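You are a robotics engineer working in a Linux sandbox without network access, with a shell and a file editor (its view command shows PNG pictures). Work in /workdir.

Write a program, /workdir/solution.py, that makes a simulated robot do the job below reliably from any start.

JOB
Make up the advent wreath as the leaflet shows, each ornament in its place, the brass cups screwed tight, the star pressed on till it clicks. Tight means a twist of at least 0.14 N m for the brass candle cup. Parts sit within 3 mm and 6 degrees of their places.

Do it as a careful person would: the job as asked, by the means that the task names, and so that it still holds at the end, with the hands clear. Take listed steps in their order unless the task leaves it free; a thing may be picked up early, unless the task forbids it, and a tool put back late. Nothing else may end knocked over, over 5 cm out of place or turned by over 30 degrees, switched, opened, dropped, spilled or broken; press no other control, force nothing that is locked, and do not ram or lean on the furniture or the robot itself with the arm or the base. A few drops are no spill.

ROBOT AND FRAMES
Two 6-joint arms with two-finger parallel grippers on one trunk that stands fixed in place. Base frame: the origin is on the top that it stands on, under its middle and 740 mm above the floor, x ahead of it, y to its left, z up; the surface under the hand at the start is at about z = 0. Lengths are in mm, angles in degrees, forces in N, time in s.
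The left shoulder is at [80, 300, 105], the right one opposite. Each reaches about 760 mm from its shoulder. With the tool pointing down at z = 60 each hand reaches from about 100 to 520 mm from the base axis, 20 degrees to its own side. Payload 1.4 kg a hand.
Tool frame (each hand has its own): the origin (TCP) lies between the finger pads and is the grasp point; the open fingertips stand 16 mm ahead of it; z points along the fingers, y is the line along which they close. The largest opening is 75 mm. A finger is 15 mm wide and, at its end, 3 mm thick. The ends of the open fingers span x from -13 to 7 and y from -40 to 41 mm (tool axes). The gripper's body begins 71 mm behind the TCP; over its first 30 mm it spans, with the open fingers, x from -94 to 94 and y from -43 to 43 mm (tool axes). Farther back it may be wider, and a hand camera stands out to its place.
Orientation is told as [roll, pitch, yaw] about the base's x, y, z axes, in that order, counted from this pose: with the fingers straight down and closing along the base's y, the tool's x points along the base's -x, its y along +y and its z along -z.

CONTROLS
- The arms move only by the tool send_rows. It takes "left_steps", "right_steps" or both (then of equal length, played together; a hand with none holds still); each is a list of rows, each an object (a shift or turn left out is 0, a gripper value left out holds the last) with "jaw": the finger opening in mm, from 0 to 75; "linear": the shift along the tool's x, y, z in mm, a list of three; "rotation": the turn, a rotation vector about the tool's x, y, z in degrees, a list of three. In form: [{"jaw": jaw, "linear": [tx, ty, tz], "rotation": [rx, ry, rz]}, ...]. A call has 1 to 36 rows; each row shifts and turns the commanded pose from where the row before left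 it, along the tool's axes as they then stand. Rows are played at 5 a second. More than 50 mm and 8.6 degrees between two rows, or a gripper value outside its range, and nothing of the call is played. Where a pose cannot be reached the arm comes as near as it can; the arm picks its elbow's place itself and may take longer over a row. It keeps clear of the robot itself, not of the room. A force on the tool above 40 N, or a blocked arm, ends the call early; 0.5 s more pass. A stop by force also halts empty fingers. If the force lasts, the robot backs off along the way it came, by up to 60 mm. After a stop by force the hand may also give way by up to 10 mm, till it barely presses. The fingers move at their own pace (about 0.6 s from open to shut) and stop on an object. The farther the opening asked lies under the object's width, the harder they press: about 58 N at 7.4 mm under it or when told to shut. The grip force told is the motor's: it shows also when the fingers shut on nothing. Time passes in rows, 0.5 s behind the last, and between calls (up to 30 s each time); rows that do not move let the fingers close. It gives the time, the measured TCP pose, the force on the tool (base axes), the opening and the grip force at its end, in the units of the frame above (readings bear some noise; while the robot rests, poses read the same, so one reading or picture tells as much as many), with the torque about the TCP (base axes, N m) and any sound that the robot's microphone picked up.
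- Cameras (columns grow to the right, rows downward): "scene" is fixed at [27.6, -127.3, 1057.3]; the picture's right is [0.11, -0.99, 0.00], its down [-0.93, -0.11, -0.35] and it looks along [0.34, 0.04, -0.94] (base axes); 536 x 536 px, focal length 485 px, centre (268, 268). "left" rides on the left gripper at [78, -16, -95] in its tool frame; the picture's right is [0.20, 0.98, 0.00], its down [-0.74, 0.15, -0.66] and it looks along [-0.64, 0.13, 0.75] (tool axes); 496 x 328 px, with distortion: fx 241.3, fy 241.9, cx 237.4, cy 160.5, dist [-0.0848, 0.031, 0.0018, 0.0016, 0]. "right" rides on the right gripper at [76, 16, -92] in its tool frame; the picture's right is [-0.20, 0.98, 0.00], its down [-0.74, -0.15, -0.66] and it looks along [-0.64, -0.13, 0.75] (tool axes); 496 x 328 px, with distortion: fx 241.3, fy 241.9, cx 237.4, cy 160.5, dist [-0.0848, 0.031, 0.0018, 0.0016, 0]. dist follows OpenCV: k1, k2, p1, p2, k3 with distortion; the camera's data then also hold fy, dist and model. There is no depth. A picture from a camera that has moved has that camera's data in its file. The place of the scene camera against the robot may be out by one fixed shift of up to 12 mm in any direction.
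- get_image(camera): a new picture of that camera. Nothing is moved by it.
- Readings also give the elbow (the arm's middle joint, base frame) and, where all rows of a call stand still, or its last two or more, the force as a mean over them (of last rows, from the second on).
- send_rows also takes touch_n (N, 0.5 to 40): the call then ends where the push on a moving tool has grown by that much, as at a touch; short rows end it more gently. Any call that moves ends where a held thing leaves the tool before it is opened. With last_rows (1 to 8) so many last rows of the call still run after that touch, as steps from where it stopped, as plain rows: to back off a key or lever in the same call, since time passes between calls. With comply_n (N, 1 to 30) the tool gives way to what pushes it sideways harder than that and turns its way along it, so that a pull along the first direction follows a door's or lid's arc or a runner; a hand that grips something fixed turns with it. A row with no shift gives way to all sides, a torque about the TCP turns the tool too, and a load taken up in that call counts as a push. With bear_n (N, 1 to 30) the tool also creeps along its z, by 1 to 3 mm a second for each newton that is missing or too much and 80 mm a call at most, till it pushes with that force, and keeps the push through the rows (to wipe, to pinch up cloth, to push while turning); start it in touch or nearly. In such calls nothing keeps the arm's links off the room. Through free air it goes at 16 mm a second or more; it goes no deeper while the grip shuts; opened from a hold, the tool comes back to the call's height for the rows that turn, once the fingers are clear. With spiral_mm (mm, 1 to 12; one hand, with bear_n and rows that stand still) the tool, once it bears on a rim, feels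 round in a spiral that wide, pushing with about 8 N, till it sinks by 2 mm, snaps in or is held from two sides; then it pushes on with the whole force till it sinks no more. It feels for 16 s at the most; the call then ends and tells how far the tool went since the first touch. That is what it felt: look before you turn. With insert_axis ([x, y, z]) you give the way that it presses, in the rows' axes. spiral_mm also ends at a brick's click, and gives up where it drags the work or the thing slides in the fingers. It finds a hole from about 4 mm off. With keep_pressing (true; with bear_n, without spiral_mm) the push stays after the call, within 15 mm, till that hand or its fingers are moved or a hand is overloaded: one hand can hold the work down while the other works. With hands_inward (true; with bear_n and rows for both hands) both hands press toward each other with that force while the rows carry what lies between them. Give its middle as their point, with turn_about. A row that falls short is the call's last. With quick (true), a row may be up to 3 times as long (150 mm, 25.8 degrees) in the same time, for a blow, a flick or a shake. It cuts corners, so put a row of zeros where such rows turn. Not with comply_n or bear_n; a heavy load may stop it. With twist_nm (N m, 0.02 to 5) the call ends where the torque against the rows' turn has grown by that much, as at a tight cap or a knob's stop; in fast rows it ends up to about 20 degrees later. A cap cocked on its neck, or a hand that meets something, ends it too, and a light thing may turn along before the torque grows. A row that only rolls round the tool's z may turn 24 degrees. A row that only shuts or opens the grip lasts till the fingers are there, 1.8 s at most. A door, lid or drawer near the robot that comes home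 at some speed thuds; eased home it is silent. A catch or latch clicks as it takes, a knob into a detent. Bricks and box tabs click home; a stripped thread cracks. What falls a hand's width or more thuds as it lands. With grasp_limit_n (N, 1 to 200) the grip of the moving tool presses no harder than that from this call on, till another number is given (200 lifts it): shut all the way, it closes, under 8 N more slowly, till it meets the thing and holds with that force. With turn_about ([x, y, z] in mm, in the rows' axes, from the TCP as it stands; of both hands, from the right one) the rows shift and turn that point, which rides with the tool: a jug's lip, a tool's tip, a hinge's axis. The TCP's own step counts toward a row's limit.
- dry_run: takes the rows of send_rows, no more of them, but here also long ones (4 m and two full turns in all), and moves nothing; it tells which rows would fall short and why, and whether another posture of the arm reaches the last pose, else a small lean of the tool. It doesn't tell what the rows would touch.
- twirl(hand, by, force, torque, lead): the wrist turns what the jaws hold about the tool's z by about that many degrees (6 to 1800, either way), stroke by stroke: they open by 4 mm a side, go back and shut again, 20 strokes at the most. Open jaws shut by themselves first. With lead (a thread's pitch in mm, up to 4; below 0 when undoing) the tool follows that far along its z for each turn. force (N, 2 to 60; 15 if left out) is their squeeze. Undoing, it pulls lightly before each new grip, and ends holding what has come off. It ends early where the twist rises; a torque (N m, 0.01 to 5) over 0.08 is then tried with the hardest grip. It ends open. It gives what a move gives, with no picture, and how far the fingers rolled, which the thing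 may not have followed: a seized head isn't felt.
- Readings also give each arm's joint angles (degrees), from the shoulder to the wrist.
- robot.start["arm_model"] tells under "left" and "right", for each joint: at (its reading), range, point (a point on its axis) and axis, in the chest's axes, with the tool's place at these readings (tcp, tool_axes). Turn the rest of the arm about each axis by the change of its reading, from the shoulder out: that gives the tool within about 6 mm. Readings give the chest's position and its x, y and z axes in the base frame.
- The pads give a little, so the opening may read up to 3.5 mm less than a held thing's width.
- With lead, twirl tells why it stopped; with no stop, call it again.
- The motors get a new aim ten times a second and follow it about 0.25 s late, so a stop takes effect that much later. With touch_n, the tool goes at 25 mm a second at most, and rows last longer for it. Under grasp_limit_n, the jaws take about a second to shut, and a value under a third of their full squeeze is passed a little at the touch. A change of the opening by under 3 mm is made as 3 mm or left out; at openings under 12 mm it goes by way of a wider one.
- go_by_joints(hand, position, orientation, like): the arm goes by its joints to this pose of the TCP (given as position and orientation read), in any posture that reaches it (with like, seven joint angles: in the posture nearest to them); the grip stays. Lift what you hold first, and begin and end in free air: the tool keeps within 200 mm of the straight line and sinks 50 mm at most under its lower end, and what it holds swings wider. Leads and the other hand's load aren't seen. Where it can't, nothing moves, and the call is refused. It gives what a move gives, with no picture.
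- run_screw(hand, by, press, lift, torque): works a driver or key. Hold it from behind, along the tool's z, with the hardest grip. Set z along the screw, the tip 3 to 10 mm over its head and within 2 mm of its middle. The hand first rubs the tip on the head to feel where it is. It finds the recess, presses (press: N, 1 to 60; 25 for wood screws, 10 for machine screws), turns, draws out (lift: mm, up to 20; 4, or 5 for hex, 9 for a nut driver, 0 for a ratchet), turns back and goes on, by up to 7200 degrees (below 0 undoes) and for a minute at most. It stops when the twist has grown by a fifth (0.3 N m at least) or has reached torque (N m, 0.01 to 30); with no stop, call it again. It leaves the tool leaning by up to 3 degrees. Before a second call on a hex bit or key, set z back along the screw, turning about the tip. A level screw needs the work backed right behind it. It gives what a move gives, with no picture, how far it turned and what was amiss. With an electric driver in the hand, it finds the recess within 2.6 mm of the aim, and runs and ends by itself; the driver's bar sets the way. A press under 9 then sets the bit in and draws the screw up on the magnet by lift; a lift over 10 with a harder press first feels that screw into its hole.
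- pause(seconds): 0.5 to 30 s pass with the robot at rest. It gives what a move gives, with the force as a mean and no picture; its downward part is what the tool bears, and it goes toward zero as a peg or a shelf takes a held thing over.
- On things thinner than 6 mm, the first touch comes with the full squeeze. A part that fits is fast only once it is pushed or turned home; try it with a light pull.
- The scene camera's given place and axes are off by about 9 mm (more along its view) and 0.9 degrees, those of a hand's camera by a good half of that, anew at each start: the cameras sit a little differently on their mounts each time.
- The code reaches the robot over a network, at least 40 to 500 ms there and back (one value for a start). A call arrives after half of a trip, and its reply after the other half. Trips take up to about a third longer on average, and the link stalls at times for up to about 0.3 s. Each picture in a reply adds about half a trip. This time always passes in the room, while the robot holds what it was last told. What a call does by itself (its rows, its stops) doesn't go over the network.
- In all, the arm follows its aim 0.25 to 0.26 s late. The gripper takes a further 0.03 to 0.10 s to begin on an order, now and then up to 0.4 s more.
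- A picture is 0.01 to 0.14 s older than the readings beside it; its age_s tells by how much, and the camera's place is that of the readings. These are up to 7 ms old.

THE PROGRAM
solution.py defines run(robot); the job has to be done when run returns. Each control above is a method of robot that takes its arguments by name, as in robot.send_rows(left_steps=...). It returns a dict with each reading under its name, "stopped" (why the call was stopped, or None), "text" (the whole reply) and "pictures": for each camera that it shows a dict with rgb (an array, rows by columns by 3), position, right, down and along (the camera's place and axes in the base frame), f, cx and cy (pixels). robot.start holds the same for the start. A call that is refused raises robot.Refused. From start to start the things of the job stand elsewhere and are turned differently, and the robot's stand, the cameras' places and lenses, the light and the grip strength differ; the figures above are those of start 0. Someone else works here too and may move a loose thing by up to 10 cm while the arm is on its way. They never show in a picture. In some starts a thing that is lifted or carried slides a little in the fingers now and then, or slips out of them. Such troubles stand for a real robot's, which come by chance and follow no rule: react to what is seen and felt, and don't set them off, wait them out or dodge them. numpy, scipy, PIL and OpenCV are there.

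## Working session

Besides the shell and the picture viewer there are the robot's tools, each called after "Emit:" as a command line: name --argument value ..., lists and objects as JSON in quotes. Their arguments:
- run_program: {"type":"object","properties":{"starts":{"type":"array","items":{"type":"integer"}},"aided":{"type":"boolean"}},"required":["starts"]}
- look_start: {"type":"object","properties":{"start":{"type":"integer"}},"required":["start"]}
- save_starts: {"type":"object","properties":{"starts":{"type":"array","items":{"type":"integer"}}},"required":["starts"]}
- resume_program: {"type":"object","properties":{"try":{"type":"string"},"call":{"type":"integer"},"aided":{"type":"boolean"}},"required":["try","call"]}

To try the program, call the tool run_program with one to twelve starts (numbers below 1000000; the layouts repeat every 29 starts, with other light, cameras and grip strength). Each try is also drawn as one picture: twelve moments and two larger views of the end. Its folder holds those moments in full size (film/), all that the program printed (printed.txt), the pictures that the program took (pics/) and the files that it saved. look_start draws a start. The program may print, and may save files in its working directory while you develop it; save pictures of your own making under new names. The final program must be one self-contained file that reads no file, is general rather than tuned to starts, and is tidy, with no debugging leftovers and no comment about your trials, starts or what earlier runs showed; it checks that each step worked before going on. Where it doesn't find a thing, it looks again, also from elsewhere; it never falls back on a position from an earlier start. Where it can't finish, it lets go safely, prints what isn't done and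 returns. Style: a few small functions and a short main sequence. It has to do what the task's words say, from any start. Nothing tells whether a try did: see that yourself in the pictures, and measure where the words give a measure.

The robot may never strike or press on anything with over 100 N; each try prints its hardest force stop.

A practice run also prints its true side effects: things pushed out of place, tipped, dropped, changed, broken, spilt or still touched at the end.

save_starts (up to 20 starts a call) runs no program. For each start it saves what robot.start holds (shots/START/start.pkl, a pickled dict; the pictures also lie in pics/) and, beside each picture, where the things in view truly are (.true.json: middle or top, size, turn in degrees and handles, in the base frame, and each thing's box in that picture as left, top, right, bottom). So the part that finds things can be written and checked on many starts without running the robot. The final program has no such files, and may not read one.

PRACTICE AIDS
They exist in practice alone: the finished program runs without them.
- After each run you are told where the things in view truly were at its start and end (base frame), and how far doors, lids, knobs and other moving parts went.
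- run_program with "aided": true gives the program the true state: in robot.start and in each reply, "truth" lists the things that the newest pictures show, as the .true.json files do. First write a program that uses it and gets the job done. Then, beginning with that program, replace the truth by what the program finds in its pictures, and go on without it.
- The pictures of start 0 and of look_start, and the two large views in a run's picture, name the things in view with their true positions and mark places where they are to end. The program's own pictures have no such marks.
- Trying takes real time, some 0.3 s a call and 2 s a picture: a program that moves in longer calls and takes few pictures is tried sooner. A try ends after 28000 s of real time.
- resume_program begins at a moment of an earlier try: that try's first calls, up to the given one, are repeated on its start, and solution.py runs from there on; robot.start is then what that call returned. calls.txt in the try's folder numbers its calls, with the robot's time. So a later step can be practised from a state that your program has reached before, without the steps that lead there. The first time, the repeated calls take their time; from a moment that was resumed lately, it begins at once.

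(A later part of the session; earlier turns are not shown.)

Emit:
run_program --starts '[200,201,202,203,204,205,206,207,208,209,210,211]' --aided false

```text
start 200: the program ran to its end; ended at 1819 s after 952 calls; force stops 0; side effects: none; picture: runs/039_start200/film.png
truly, at the start (base frame, mm): wreath base middle [363.0, 52.0, 21.0], turned -89.0 degrees; red advent candle middle [405.0, 385.0, 58.0], turned -90.0 degrees; red advent candle middle [405.0, 335.0, 58.0], turned -90.0 degrees; red advent candle middle [405.0, 285.0, 58.0], turned -90.0 degrees; red advent candle middle [405.0, 235.0, 58.0], turned -90.0 degrees; pink rose pick middle [324.0, -276.0, 33.0], turned -90.0 degrees; gold bauble pick middle [477.0, -223.0, 28.0], turned -119.0 degrees; pine cone pick middle [403.0, -356.0, 39.0], turned -127.0 degrees; blue bauble pick middle [491.0, -131.0, 28.0], turned -47.0 degrees; tall wooden fir middle [518.0, -335.0, 57.0], turned -75.0 degrees; brass candle cup middle [257.0, 325.0, 15.0], turned 0.0 degrees; brass candle cup middle [325.0, 451.0, 15.0], turned 120.0 degrees; brass candle cup middle [325.0, 285.0, 23.0], turned -90.0 degrees; brass candle cup middle [423.0, 463.0, 15.0], turned -76.0 degrees; tree star middle [405.0, -290.0, 26.0], turned -90.0 degrees; candle board middle [365.0, 310.0, 13.0], turned -90.0 degrees
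truly, at the end (base frame, mm): wreath base middle [363.0, 52.0, 21.0], turned -89.0 degrees; red advent candle middle [319.0, 103.0, 95.0], turned -140.0 degrees; red advent candle middle [424.0, 106.0, 95.0], turned 173.0 degrees; red advent candle middle [321.0, -1.0, 95.0], turned 149.0 degrees; red advent candle middle [426.0, 1.0, 95.0], turned -179.0 degrees; pink rose pick middle [297.0, 49.0, 41.0], turned -97.0 degrees; gold bauble pick middle [374.0, -22.0, 44.0], turned -74.0 degrees; pine cone pick middle [446.0, 54.0, 47.0], turned -57.0 degrees; blue bauble pick middle [371.0, 126.0, 44.0], turned -129.0 degrees; tall wooden fir middle [373.0, 52.0, 73.0], turned 10.0 degrees; brass candle cup middle [322.0, -1.0, 49.0], turned -13.0 degrees; brass candle cup middle [426.0, 1.0, 49.0], turned 48.0 degrees; brass candle cup middle [319.0, 103.0, 49.0], turned -38.0 degrees; brass candle cup middle [424.0, 106.0, 49.0], turned -124.0 degrees; tree star middle [373.0, 52.0, 140.0], turned 91.0 degrees; trimmings board middle [365.0, -250.0, 13.0], turned -90.0 degrees
The wreath is made up.

start 201: the program ran to its end; ended at 2005 s after 904 calls; force stops 0; side effects: none; picture: runs/039_start201/film.png
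truly, at the start (base frame, mm): wreath base middle [261.0, 87.0, 21.0], turned -88.0 degrees; red advent candle middle [305.0, 435.0, 58.0], turned -90.0 degrees; red advent candle middle [305.0, 385.0, 58.0], turned -90.0 degrees; red advent candle middle [305.0, 335.0, 58.0], turned -90.0 degrees; red advent candle middle [305.0, 285.0, 58.0], turned -90.0 degrees; pink rose pick middle [224.0, -226.0, 33.0], turned -90.0 degrees; gold bauble pick middle [225.0, -125.0, 36.0], turned -90.0 degrees; pine cone pick middle [275.0, -353.0, 31.0], turned 118.0 degrees; blue bauble pick middle [357.0, -230.0, 28.0], turned -45.0 degrees; tall wooden fir middle [383.0, -300.0, 57.0], turned -149.0 degrees; brass candle cup middle [156.0, 507.0, 15.0], turned -43.0 degrees; brass candle cup middle [376.0, 269.0, 15.0], turned 133.0 degrees; tree star middle [412.0, -184.0, 6.0], turned -88.0 degrees; candle board middle [265.0, 360.0, 13.0], turned -90.0 degrees; trimmings board middle [265.0, -200.0, 13.0], turned -90.0 degrees; advent wreath leaflet middle [533.0, 80.0, 133.0], turned -90.0 degrees
truly, at the end (base frame, mm): wreath base middle [261.0, 87.0, 21.0], turned -87.0 degrees; red advent candle middle [215.0, 137.0, 95.0], turned -143.0 degrees; red advent candle middle [320.0, 142.0, 95.0], turned 93.0 degrees; red advent candle middle [220.0, 33.0, 95.0], turned 86.0 degrees; red advent candle middle [325.0, 38.0, 95.0], turned 100.0 degrees; pink rose pick middle [195.0, 83.0, 41.0], turned -95.0 degrees; gold bauble pick middle [273.0, 13.0, 44.0], turned -93.0 degrees; pine cone pick middle [344.0, 90.0, 47.0], turned -174.0 degrees; blue bauble pick middle [267.0, 161.0, 44.0], turned 29.0 degrees; tall wooden fir middle [270.0, 87.0, 73.0], turned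 176.0 degrees; brass candle cup middle [220.0, 33.0, 49.0], turned -161.0 degrees; brass candle cup middle [216.0, 137.0, 49.0], turned -111.0 degrees; brass candle cup middle [325.0, 37.0, 49.0], turned 126.0 degrees; brass candle cup middle [320.0, 142.0, 49.0], turned 121.0 degrees; tree star middle [270.0, 87.0, 140.0], turned 93.0 degrees; candle board middle [265.0, 360.0, 13.0], turned -90.0 degrees
The wreath is made up.

start 202: the program ran to its end; ended at 1898 s after 888 calls; force stops 0; side effects: none; picture: runs/039_start202/film.png
truly, at the start (base frame, mm): wreath base middle [291.0, 12.0, 21.0], turned -90.0 degrees; red advent candle middle [390.0, 333.0, 58.0], turned -93.0 degrees; red advent candle middle [388.0, 283.0, 58.0], turned -93.0 degrees; red advent candle middle [386.0, 233.0, 58.0], turned -93.0 degrees; red advent candle middle [384.0, 183.0, 58.0], turned -93.0 degrees; pink rose pick middle [396.0, -447.0, 24.0], turned -155.0 degrees; gold bauble pick middle [440.0, -203.0, 28.0], turned 40.0 degrees; pine cone pick middle [478.0, -399.0, 31.0], turned -161.0 degrees; blue bauble pick middle [464.0, -286.0, 28.0], turned -17.0 degrees; tall wooden fir middle [355.0, -251.0, 65.0], turned -90.0 degrees; brass candle cup middle [210.0, 271.0, 15.0], turned -153.0 degrees; brass candle cup middle [328.0, 475.0, 15.0], turned -12.0 degrees; brass candle cup middle [210.0, 341.0, 15.0], turned -15.0 degrees; brass candle cup middle [304.0, 187.0, 23.0], turned -93.0 degrees; tree star middle [264.0, -415.0, 8.0], turned 75.0 degrees; candle board middle [347.0, 260.0, 13.0], turned -93.0 degrees
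truly, at the end (base frame, mm): wreath base middle [291.0, 12.0, 21.0], turned -90.0 degrees; red advent candle middle [352.0, 64.0, 95.0], turned -128.0 degrees; red advent candle middle [248.0, -41.0, 95.0], turned 140.0 degrees; red advent candle middle [353.0, -40.0, 95.0], turned -174.0 degrees; red advent candle middle [248.0, 64.0, 95.0], turned -141.0 degrees; pink rose pick middle [227.0, 9.0, 41.0], turned -25.0 degrees; gold bauble pick middle [301.0, -62.0, 44.0], turned 70.0 degrees; pine cone pick middle [375.0, 12.0, 47.0], turned -48.0 degrees; blue bauble pick middle [300.0, 86.0, 44.0], turned 42.0 degrees; tall wooden fir middle [300.0, 12.0, 73.0], turned -50.0 degrees; brass candle cup middle [248.0, 64.0, 49.0], turned 134.0 degrees; brass candle cup middle [353.0, -40.0, 49.0], turned -86.0 degrees; brass candle cup middle [352.0, 65.0, 49.0], turned -107.0 degrees; brass candle cup middle [248.0, -41.0, 49.0], turned -126.0 degrees; tree star middle [300.0, 12.0, 140.0], turned 90.0 degrees; trimmings board middle [315.0, -291.0, 13.0], turned -90.0 degrees
The wreath is made up.

start 203: the program ran to its end; ended at 2092 s after 902 calls; force stops 0; side effects: none; picture: runs/039_start203/film.png
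truly, at the start (base frame, mm): wreath base middle [364.0, -28.0, 21.0], turned -90.0 degrees; red advent candle middle [405.0, 335.0, 58.0], turned -90.0 degrees; red advent candle middle [405.0, 285.0, 58.0], turned -90.0 degrees; red advent candle middle [405.0, 235.0, 58.0], turned -90.0 degrees; red advent candle middle [405.0, 185.0, 58.0], turned -90.0 degrees; pink rose pick middle [506.0, -386.0, 24.0], turned -55.0 degrees; gold bauble pick middle [503.0, -450.0, 28.0], turned 175.0 degrees; pine cone pick middle [515.0, -277.0, 31.0], turned 149.0 degrees; blue bauble pick middle [484.0, -187.0, 28.0], turned -8.0 degrees; tall wooden fir middle [405.0, -263.0, 66.0], turned -92.0 degrees; brass candle cup middle [296.0, 325.0, 23.0], turned -169.0 degrees; brass candle cup middle [229.0, 288.0, 15.0], turned 118.0 degrees; brass candle cup middle [375.0, 130.0, 15.0], turned 171.0 degrees; tree star middle [399.0, -375.0, 14.0], turned -23.0 degrees; candle board middle [365.0, 260.0, 13.0], turned -90.0 degrees; trimmings board middle [365.0, -300.0, 13.0], turned -90.0 degrees
truly, at the end (base frame, mm): wreath base middle [364.0, -28.0, 21.0], turned -90.0 degrees; red advent candle middle [426.0, -79.0, 95.0], turned -108.0 degrees; red advent candle middle [321.0, -80.0, 95.0], turned -78.0 degrees; red advent candle middle [425.0, 25.0, 95.0], turned -75.0 degrees; red advent candle middle [320.0, 24.0, 95.0], turned -121.0 degrees; pink rose pick middle [301.0, -27.0, 41.0], turned 75.0 degrees; gold bauble pick middle [374.0, -102.0, 44.0], turned -100.0 degrees; pine cone pick middle [448.0, -27.0, 47.0], turned -145.0 degrees; blue bauble pick middle [373.0, 46.0, 44.0], turned -87.0 degrees; tall wooden fir middle [373.0, -27.0, 73.0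], turned -178.0 degrees; brass candle cup middle [426.0, -80.0, 49.0], turned -169.0 degrees; brass candle cup middle [425.0, 25.0, 49.0], turned -40.0 degrees; brass candle cup middle [322.0, -80.0, 49.0], turned 119.0 degrees; brass candle cup middle [321.0, 24.0, 49.0], turned -175.0 degrees; tree star middle [373.0, -27.0, 140.0], turned 90.0 degrees; trimmings board middle [365.0, -300.0, 13.0], turned -90.0 degrees
The wreath is made up.

start 204: the program ran to its end; ended at 2304 s after 1194 calls; force stops 0; side effects: none; picture: runs/039_start204/film.png
truly, at the start (base frame, mm): wreath base middle [358.0, 44.0, 21.0], turned -90.0 degrees; red advent candle middle [405.0, 385.0, 58.0], turned -90.0 degrees; red advent candle middle [405.0, 335.0, 58.0], turned -90.0 degrees; red advent candle middle [405.0, 285.0, 58.0], turned -90.0 degrees; red advent candle middle [405.0, 235.0, 58.0], turned -90.0 degrees; pink rose pick middle [324.0, -276.0, 33.0], turned -90.0 degrees; gold bauble pick middle [339.0, -376.0, 28.0], turned 75.0 degrees; blue bauble pick middle [325.0, -225.0, 36.0], turned -90.0 degrees; tall wooden fir middle [492.0, -241.0, 57.0], turned 179.0 degrees; brass candle cup middle [234.0, 318.0, 15.0], turned -141.0 degrees; brass candle cup middle [306.0, 447.0, 15.0], turned 70.0 degrees; brass candle cup middle [213.0, 391.0, 15.0], turned 104.0 degrees; brass candle cup middle [504.0, 317.0, 15.0], turned -25.0 degrees; tree star middle [421.0, -352.0, 12.0], turned -172.0 degrees; trimmings board middle [365.0, -250.0, 13.0], turned -90.0 degrees; candle board middle [365.0, 310.0, 13.0], turned -90.0 degrees
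truly, at the end (base frame, mm): wreath base middle [358.0, 44.0, 21.0], turned -90.0 degrees; red advent candle middle [315.0, 97.0, 95.0], turned -123.0 degrees; red advent candle middle [419.0, 97.0, 95.0], turned 144.0 degrees; red advent candle middle [315.0, -7.0, 95.0], turned 142.0 degrees; red advent candle middle [419.0, -8.0, 95.0], turned 158.0 degrees; pink rose pick middle [292.0, 44.0, 41.0], turned -93.0 degrees; gold bauble pick middle [367.0, -30.0, 44.0], turned -87.0 degrees; pine cone pick middle [442.0, 44.0, 47.0], turned -67.0 degrees; blue bauble pick middle [367.0, 118.0, 44.0], turned -21.0 degrees; tall wooden fir middle [368.0, 45.0, 73.0], turned -165.0 degrees; brass candle cup middle [420.0, 97.0, 49.0], turned -131.0 degrees; brass candle cup middle [420.0, -8.0, 49.0], turned 37.0 degrees; brass candle cup middle [315.0, -8.0, 49.0], turned 74.0 degrees; brass candle cup middle [315.0, 97.0, 49.0], turned 8.0 degrees; tree star middle [368.0, 45.0, 140.0], turned 90.0 degrees; trimmings board middle [365.0, -250.0, 13.0], turned -90.0 degrees
The wreath is made up.

start 205: the program ran to its end; ended at 1838 s after 821 calls; force stops 0; side effects: none; picture: runs/039_start205/film.png
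truly, at the start (base frame, mm): wreath base middle [290.0, -49.0, 21.0], turned -99.0 degrees; red advent candle middle [355.0, 285.0, 58.0], turned -90.0 degrees; red advent candle middle [355.0, 235.0, 58.0], turned -90.0 degrees; red advent candle middle [355.0, 185.0, 58.0], turned -90.0 degrees; red advent candle middle [355.0, 135.0, 58.0], turned -90.0 degrees; pink rose pick middle [274.0, -376.0, 33.0], turned -90.0 degrees; gold bauble pick middle [446.0, -243.0, 28.0], turned -141.0 degrees; pine cone pick middle [265.0, -484.0, 31.0], turned -49.0 degrees; blue bauble pick middle [275.0, -325.0, 36.0], turned -90.0 degrees; tall wooden fir middle [448.0, -335.0, 57.0], turned -177.0 degrees; brass candle cup middle [168.0, 324.0, 15.0], turned 163.0 degrees; brass candle cup middle [158.0, 187.0, 15.0], turned -152.0 degrees; brass candle cup middle [256.0, 368.0, 15.0], turned 153.0 degrees; brass candle cup middle [453.0, 243.0, 15.0], turned -115.0 degrees; tree star middle [393.0, -463.0, 11.0], turned -2.0 degrees; trimmings board middle [315.0, -350.0, 13.0], turned -90.0 degrees
truly, at the end (base frame, mm): wreath base middle [290.0, -49.0, 21.0], turned -99.0 degrees; red advent candle middle [240.0, -94.0, 95.0], turned -89.0 degrees; red advent candle middle [359.0, -6.0, 95.0], turned -73.0 degrees; red advent candle middle [256.0, 10.0, 95.0], turned -130.0 degrees; red advent candle middle [344.0, -110.0, 95.0], turned -117.0 degrees; pink rose pick middle [228.0, -38.0, 41.0], turned 83.0 degrees; gold bauble pick middle [289.0, -123.0, 44.0], turned -34.0 degrees; pine cone pick middle [372.0, -62.0, 47.0], turned 99.0 degrees; blue bauble pick middle [311.0, 23.0, 44.0], turned 47.0 degrees; tall wooden fir middle [299.0, -50.0, 73.0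], turned -126.0 degrees; brass candle cup middle [256.0, 9.0, 49.0], turned 153.0 degrees; brass candle cup middle [359.0, -6.0, 49.0], turned 148.0 degrees; brass candle cup middle [240.0, -94.0, 49.0], turned 36.0 degrees; brass candle cup middle [344.0, -110.0, 49.0], turned -113.0 degrees; tree star middle [299.0, -50.0, 140.0], turned 81.0 degrees; trimmings board middle [315.0, -350.0, 13.0], turned -90.0 degrees
The wreath is made up.

start 206: the program ran to its end; ended at 2036 s after 946 calls; force stops 0; side effects: none; picture: runs/039_start206/film.png
truly, at the start (base frame, mm): wreath base middle [360.0, -49.0, 21.0], turned -96.0 degrees; red advent candle middle [405.0, 285.0, 58.0], turned -90.0 degrees; red advent candle middle [405.0, 235.0, 58.0], turned -90.0 degrees; red advent candle middle [405.0, 185.0, 58.0], turned -90.0 degrees; red advent candle middle [405.0, 135.0, 58.0], turned -90.0 degrees; pink rose pick middle [320.0, -372.0, 33.0], turned -91.0 degrees; gold bauble pick middle [323.0, -271.0, 36.0], turned -91.0 degrees; pine cone pick middle [320.0, -421.0, 39.0], turned -91.0 degrees; blue bauble pick middle [397.0, -536.0, 28.0], turned 60.0 degrees; tall wooden fir middle [519.0, -423.0, 57.0], turned -8.0 degrees; brass candle cup middle [296.0, 303.0, 23.0], turned -157.0 degrees; brass candle cup middle [230.0, 181.0, 15.0], turned 4.0 degrees; brass candle cup middle [301.0, 223.0, 23.0], turned 86.0 degrees; brass candle cup middle [516.0, 306.0, 15.0], turned 111.0 degrees; tree star middle [491.0, -259.0, 6.0], turned 108.0 degrees; trimmings board middle [362.0, -347.0, 13.0], turned -91.0 degrees
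truly, at the end (base frame, mm): wreath base middle [360.0, -49.0, 21.0], turned -96.0 degrees; red advent candle middle [311.0, -96.0, 95.0], turned -67.0 degrees; red advent candle middle [427.0, -3.0, 95.0], turned -23.0 degrees; red advent candle middle [322.0, 8.0, 95.0], turned -125.0 degrees; red advent candle middle [415.0, -107.0, 95.0], turned -106.0 degrees; pink rose pick middle [297.0, -41.0, 41.0], turned 84.0 degrees; gold bauble pick middle [361.0, -123.0, 44.0], turned -95.0 degrees; pine cone pick middle [442.0, -58.0, 47.0], turned 90.0 degrees; blue bauble pick middle [377.0, 24.0, 44.0], turned 152.0 degrees; tall wooden fir middle [369.0, -49.0, 73.0], turned 25.0 degrees; brass candle cup middle [427.0, -3.0, 49.0], turned -154.0 degrees; brass candle cup middle [415.0, -107.0, 49.0], turned -37.0 degrees; brass candle cup middle [311.0, -96.0, 49.0], turned 75.0 degrees; brass candle cup middle [323.0, 8.0, 49.0], turned 34.0 degrees; tree star middle [369.0, -49.0, 140.0], turned 84.0 degrees; trimmings board middle [362.0, -347.0, 13.0], turned -91.0 degrees
The wreath is made up.

start 207: the program ran to its end; ended at 1917 s after 818 calls; force stops 0; side effects: none; picture: runs/039_start207/film.png
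truly, at the start (base frame, mm): wreath base middle [272.0, 4.0, 21.0], turned -87.0 degrees; red advent candle middle [355.0, 335.0, 58.0], turned -90.0 degrees; red advent candle middle [355.0, 285.0, 58.0], turned -90.0 degrees; red advent candle middle [355.0, 235.0, 58.0], turned -90.0 degrees; red advent candle middle [355.0, 185.0, 58.0], turned -90.0 degrees; pink rose pick middle [272.0, -326.0, 33.0], turned -90.0 degrees; gold bauble pick middle [273.0, -225.0, 36.0], turned -90.0 degrees; pine cone pick middle [436.0, -184.0, 31.0], turned 87.0 degrees; blue bauble pick middle [375.0, -396.0, 36.0], turned 8.0 degrees; tall wooden fir middle [353.0, -260.0, 65.0], turned -90.0 degrees; brass candle cup middle [248.0, 357.0, 23.0], turned 123.0 degrees; brass candle cup middle [163.0, 298.0, 15.0], turned -78.0 degrees; brass candle cup middle [275.0, 292.0, 23.0], turned 110.0 degrees; brass candle cup middle [457.0, 291.0, 15.0], turned -85.0 degrees; tree star middle [444.0, -351.0, 6.0], turned -26.0 degrees; candle board middle [315.0, 260.0, 13.0], turned -90.0 degrees
truly, at the end (base frame, mm): wreath base middle [272.0, 5.0, 21.0], turned -87.0 degrees; red advent candle middle [336.0, -44.0, 95.0], turned -101.0 degrees; red advent candle middle [232.0, -50.0, 95.0], turned -94.0 degrees; red advent candle middle [331.0, 60.0, 95.0], turned -55.0 degrees; red advent candle middle [226.0, 55.0, 95.0], turned -125.0 degrees; pink rose pick middle [209.0, 2.0, 41.0], turned 84.0 degrees; gold bauble pick middle [285.0, -69.0, 44.0], turned -63.0 degrees; pine cone pick middle [355.0, 9.0, 47.0], turned -170.0 degrees; blue bauble pick middle [277.0, 79.0, 44.0], turned -29.0 degrees; tall wooden fir middle [281.0, 5.0, 73.0], turned -35.0 degrees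; brass candle cup middle [337.0, -44.0, 49.0], turned 29.0 degrees; brass candle cup middle [226.0, 54.0, 49.0], turned -64.0 degrees; brass candle cup middle [232.0, -50.0, 49.0], turned 142.0 degrees; brass candle cup middle [331.0, 60.0, 49.0], turned 169.0 degrees; tree star middle [281.0, 5.0, 140.0], turned 93.0 degrees; trimmings board middle [313.0, -300.0, 13.0], turned -90.0 degrees
The wreath is made up.

start 208: the program ran to its end; ended at 1951 s after 904 calls; force stops 0; side effects: none; picture: runs/039_start208/film.png
truly, at the start (base frame, mm): wreath base middle [315.0, -66.0, 21.0], turned -90.0 degrees; red advent candle middle [405.0, 285.0, 58.0], turned -90.0 degrees; red advent candle middle [405.0, 235.0, 58.0], turned -90.0 degrees; red advent candle middle [405.0, 185.0, 58.0], turned -90.0 degrees; red advent candle middle [405.0, 135.0, 58.0], turned -90.0 degrees; pink rose pick middle [494.0, -369.0, 24.0], turned -110.0 degrees; gold bauble pick middle [325.0, -275.0, 36.0], turned -90.0 degrees; pine cone pick middle [325.0, -425.0, 39.0], turned -90.0 degrees; blue bauble pick middle [377.0, -362.0, 19.0], turned -149.0 degrees; tall wooden fir middle [501.0, -454.0, 57.0], turned -121.0 degrees; brass candle cup middle [325.0, 185.0, 23.0], turned -90.0 degrees; brass candle cup middle [492.0, 151.0, 15.0], turned 74.0 degrees; tree star middle [445.0, -249.0, 12.0], turned -84.0 degrees; trimmings board middle [365.0, -350.0, 13.0], turned -90.0 degrees; candle board middle [365.0, 210.0, 13.0], turned -90.0 degrees; advent wreath leaflet middle [633.0, -70.0, 133.0], turned -90.0 degrees
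truly, at the end (base frame, mm): wreath base middle [315.0, -66.0, 21.0], turned -90.0 degrees; red advent candle middle [273.0, -118.0, 95.0], turned -82.0 degrees; red advent candle middle [376.0, -13.0, 95.0], turned -52.0 degrees; red advent candle middle [271.0, -13.0, 95.0], turned -120.0 degrees; red advent candle middle [377.0, -117.0, 95.0], turned -114.0 degrees; pink rose pick middle [251.0, -68.0, 41.0], turned -20.0 degrees; gold bauble pick middle [325.0, -140.0, 44.0], turned -80.0 degrees; pine cone pick middle [399.0, -65.0, 47.0], turned -87.0 degrees; blue bauble pick middle [324.0, 9.0, 44.0], turned -128.0 degrees; tall wooden fir middle [324.0, -66.0, 73.0], turned -58.0 degrees; brass candle cup middle [272.0, -118.0, 49.0], turned 129.0 degrees; brass candle cup middle [377.0, -117.0, 49.0], turned -22.0 degrees; brass candle cup middle [376.0, -13.0, 49.0], turned -49.0 degrees; brass candle cup middle [272.0, -13.0, 49.0], turned -23.0 degrees; tree star middle [324.0, -66.0, 140.0], turned 90.0 degrees; trimmings board middle [365.0, -350.0, 13.0], turned -90.0 degrees
The wreath is made up.

start 209: the program ran to its end; ended at 1979 s after 908 calls; force stops 0; side effects: none; picture: runs/039_start209/film.png
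truly, at the start (base frame, mm): wreath base middle [281.0, -87.0, 21.0], turned -87.0 degrees; red advent candle middle [355.0, 235.0, 58.0], turned -90.0 degrees; red advent candle middle [355.0, 185.0, 58.0], turned -90.0 degrees; red advent candle middle [355.0, 135.0, 58.0], turned -90.0 degrees; red advent candle middle [355.0, 85.0, 58.0], turned -90.0 degrees; pink rose pick middle [267.0, -435.0, 33.0], turned -86.0 degrees; gold bauble pick middle [447.0, -283.0, 28.0], turned 136.0 degrees; pine cone pick middle [353.0, -501.0, 39.0], turned -42.0 degrees; blue bauble pick middle [443.0, -498.0, 28.0], turned -44.0 degrees; tall wooden fir middle [438.0, -358.0, 57.0], turned 110.0 degrees; brass candle cup middle [157.0, 147.0, 15.0], turned 62.0 degrees; brass candle cup middle [275.0, 185.0, 23.0], turned -90.0 degrees; brass candle cup middle [271.0, 267.0, 23.0], turned 7.0 degrees; brass candle cup middle [446.0, 105.0, 15.0], turned -74.0 degrees; tree star middle [349.0, -442.0, 26.0], turned -86.0 degrees; trimmings board middle [306.0, -406.0, 13.0], turned -86.0 degrees
truly, at the end (base frame, mm): wreath base middle [281.0, -87.0, 21.0], turned -88.0 degrees; red advent candle middle [240.0, -141.0, 95.0], turned -139.0 degrees; red advent candle middle [340.0, -32.0, 95.0], turned -73.0 degrees; red advent candle middle [236.0, -36.0, 95.0], turned -126.0 degrees; red advent candle middle [345.0, -137.0, 95.0], turned -143.0 degrees; pink rose pick middle [217.0, -89.0, 41.0], turned 84.0 degrees; gold bauble pick middle [293.0, -161.0, 44.0], turned -149.0 degrees; pine cone pick middle [364.0, -84.0, 47.0], turned 104.0 degrees; blue bauble pick middle [287.0, -13.0, 44.0], turned 37.0 degrees; tall wooden fir middle [290.0, -86.0, 73.0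], turned -80.0 degrees; brass candle cup middle [236.0, -37.0, 49.0], turned 70.0 degrees; brass candle cup middle [340.0, -32.0, 49.0], turned -58.0 degrees; brass candle cup middle [240.0, -141.0, 49.0], turned -105.0 degrees; brass candle cup middle [345.0, -137.0, 49.0], turned -41.0 degrees; tree star middle [290.0, -86.0, 140.0], turned 93.0 degrees; trimmings board middle [306.0, -406.0, 13.0], turned -86.0 degrees
The wreath is made up.

start 210: the program ran to its end; ended at 1970 s after 861 calls; force stops 0; side effects: none; picture: runs/039_start210/film.png
truly, at the start (base frame, mm): wreath base middle [356.0, 55.0, 21.0], turned -88.0 degrees; red advent candle middle [405.0, 385.0, 58.0], turned -90.0 degrees; red advent candle middle [405.0, 335.0, 58.0], turned -90.0 degrees; red advent candle middle [405.0, 285.0, 58.0], turned -90.0 degrees; red advent candle middle [405.0, 235.0, 58.0], turned -90.0 degrees; pink rose pick middle [505.0, -248.0, 24.0], turned -134.0 degrees; pine cone pick middle [389.0, -359.0, 39.0], turned -52.0 degrees; blue bauble pick middle [493.0, -167.0, 28.0], turned 143.0 degrees; tall wooden fir middle [395.0, -221.0, 65.0], turned -93.0 degrees; brass candle cup middle [210.0, 287.0, 15.0], turned 16.0 degrees; brass candle cup middle [367.0, 456.0, 15.0], turned 9.0 degrees; brass candle cup middle [492.0, 241.0, 15.0], turned 73.0 degrees; tree star middle [447.0, -326.0, 10.0], turned 104.0 degrees; candle board middle [365.0, 310.0, 13.0], turned -90.0 degrees; trimmings board middle [353.0, -259.0, 13.0], turned -93.0 degrees; advent wreath leaflet middle [633.0, 30.0, 133.0], turned -90.0 degrees
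truly, at the end (base frame, mm): wreath base middle [356.0, 55.0, 21.0], turned -88.0 degrees; red advent candle middle [419.0, 5.0, 95.0], turned -53.0 degrees; red advent candle middle [314.0, 2.0, 95.0], turned -69.0 degrees; red advent candle middle [415.0, 109.0, 95.0], turned -63.0 degrees; red advent candle middle [311.0, 106.0, 95.0], turned -116.0 degrees; pink rose pick middle [290.0, 51.0, 41.0], turned -62.0 degrees; gold bauble pick middle [367.0, -19.0, 44.0], turned -79.0 degrees; pine cone pick middle [439.0, 58.0, 47.0], turned 24.0 degrees; blue bauble pick middle [362.0, 129.0, 44.0], turned 76.0 degrees; tall wooden fir middle [365.0, 55.0, 73.0], turned -148.0 degrees; brass candle cup middle [416.0, 109.0, 49.0], turned -66.0 degrees; brass candle cup middle [419.0, 5.0, 49.0], turned -66.0 degrees; brass candle cup middle [314.0, 2.0, 49.0], turned 176.0 degrees; brass candle cup middle [311.0, 106.0, 49.0], turned -6.0 degrees; tree star middle [365.0, 55.0, 140.0], turned 92.0 degrees; trimmings board middle [353.0, -259.0, 13.0], turned -93.0 degrees
The wreath is made up.

start 211: the program ran to its end; ended at 1894 s after 815 calls; force stops 0; side effects: none; picture: runs/039_start211/film.png
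truly, at the start (base frame, mm): wreath base middle [340.0, -77.0, 21.0], turned -88.0 degrees; red advent candle middle [416.0, 293.0, 58.0], turned -91.0 degrees; red advent candle middle [414.0, 243.0, 58.0], turned -91.0 degrees; red advent candle middle [413.0, 193.0, 58.0], turned -91.0 degrees; red advent candle middle [412.0, 143.0, 58.0], turned -91.0 degrees; pink rose pick middle [492.0, -248.0, 24.0], turned -113.0 degrees; gold bauble pick middle [325.0, -275.0, 36.0], turned -90.0 degrees; blue bauble pick middle [490.0, -342.0, 28.0], turned 95.0 degrees; tall wooden fir middle [405.0, -309.0, 65.0], turned -89.0 degrees; brass candle cup middle [279.0, 272.0, 19.0], turned 62.0 degrees; brass candle cup middle [203.0, 293.0, 15.0], turned -175.0 degrees; brass candle cup middle [299.0, 207.0, 23.0], turned 34.0 degrees; brass candle cup middle [429.0, 86.0, 15.0], turned 115.0 degrees; tree star middle [334.0, -473.0, 10.0], turned 29.0 degrees; trimmings board middle [365.0, -350.0, 13.0], turned -90.0 degrees; candle board middle [374.0, 219.0, 13.0], turned -91.0 degrees
truly, at the end (base frame, mm): wreath base middle [340.0, -77.0, 21.0], turned -88.0 degrees; red advent candle middle [298.0, -130.0, 95.0], turned -91.0 degrees; red advent candle middle [400.0, -23.0, 95.0], turned -64.0 degrees; red advent candle middle [295.0, -26.0, 95.0], turned -129.0 degrees; red advent candle middle [403.0, -127.0, 95.0], turned -112.0 degrees; pink rose pick middle [276.0, -81.0, 41.0], turned -34.0 degrees; gold bauble pick middle [351.0, -151.0, 44.0], turned -75.0 degrees; pine cone pick middle [423.0, -75.0, 47.0], turned 148.0 degrees; blue bauble pick middle [347.0, -3.0, 44.0], turned 135.0 degrees; tall wooden fir middle [349.0, -77.0, 73.0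], turned -44.0 degrees; brass candle cup middle [296.0, -26.0, 49.0], turned 61.0 degrees; brass candle cup middle [400.0, -23.0, 49.0], turned 76.0 degrees; brass candle cup middle [298.0, -130.0, 49.0], turned 46.0 degrees; brass candle cup middle [403.0, -127.0, 49.0], turned 34.0 degrees; tree star middle [349.0, -77.0, 140.0], turned 92.0 degrees; trimmings board middle [365.0, -350.0, 13.0], turned -90.0 degrees
The wreath is made up.
```

```bash
cd /workdir; ls runs/039_start200; cat runs/039_start200/printed.txt | tail -5; for s in 200 201 202 203 204 205 206 207 208 209 210 211; do echo "== $s: $(grep -ci 'left the tool' runs/039_start$s/calls.txt) slips; $(grep -ci 'thud' runs/039_start$s/calls.txt) thuds; $(grep -ci 'click' runs/039_start$s/calls.txt) clicks; $(grep -ci 'crack' runs/039_start$s/calls.txt) cracks"; done; sed -n 100,112p runs/039_start200/calls.txt | cut -c1-300
```

```text
calls.txt
film
film.png
pics
printed.txt
solution.py
The wreath is made up.
== 200: 0 slips; 0 thuds; 0 clicks; 0 cracks
== 201: 0 slips; 0 thuds; 0 clicks; 0 cracks
== 202: 0 slips; 0 thuds; 0 clicks; 0 cracks
== 203: 0 slips; 0 thuds; 0 clicks; 0 cracks
== 204: 0 slips; 0 thuds; 0 clicks; 0 cracks
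== 205: 0 slips; 0 thuds; 0 clicks; 0 cracks
== 206: 0 slips; 0 thuds; 0 clicks; 0 cracks
== 207: 0 slips; 0 thuds; 0 clicks; 0 cracks
== 208: 0 slips; 0 thuds; 0 clicks; 0 cracks
== 209: 0 slips; 0 thuds; 0 clicks; 0 cracks
== 210: 0 slips; 0 thuds; 0 clicks; 0 cracks
== 211: 0 slips; 0 thuds; 0 clicks; 0 cracks
100 187.9 s send_rows
101 188.0 s get_image
102 188.1 s get_image
103 190.2 s send_rows
104 191.8 s send_rows
105 191.9 s get_image
106 192.0 s get_image
107 194.3 s send_rows
108 195.9 s send_rows
109 195.9 s get_image
110 196.1 s get_image
111 198.2 s send_rows
112 199.7 s send_rows
```

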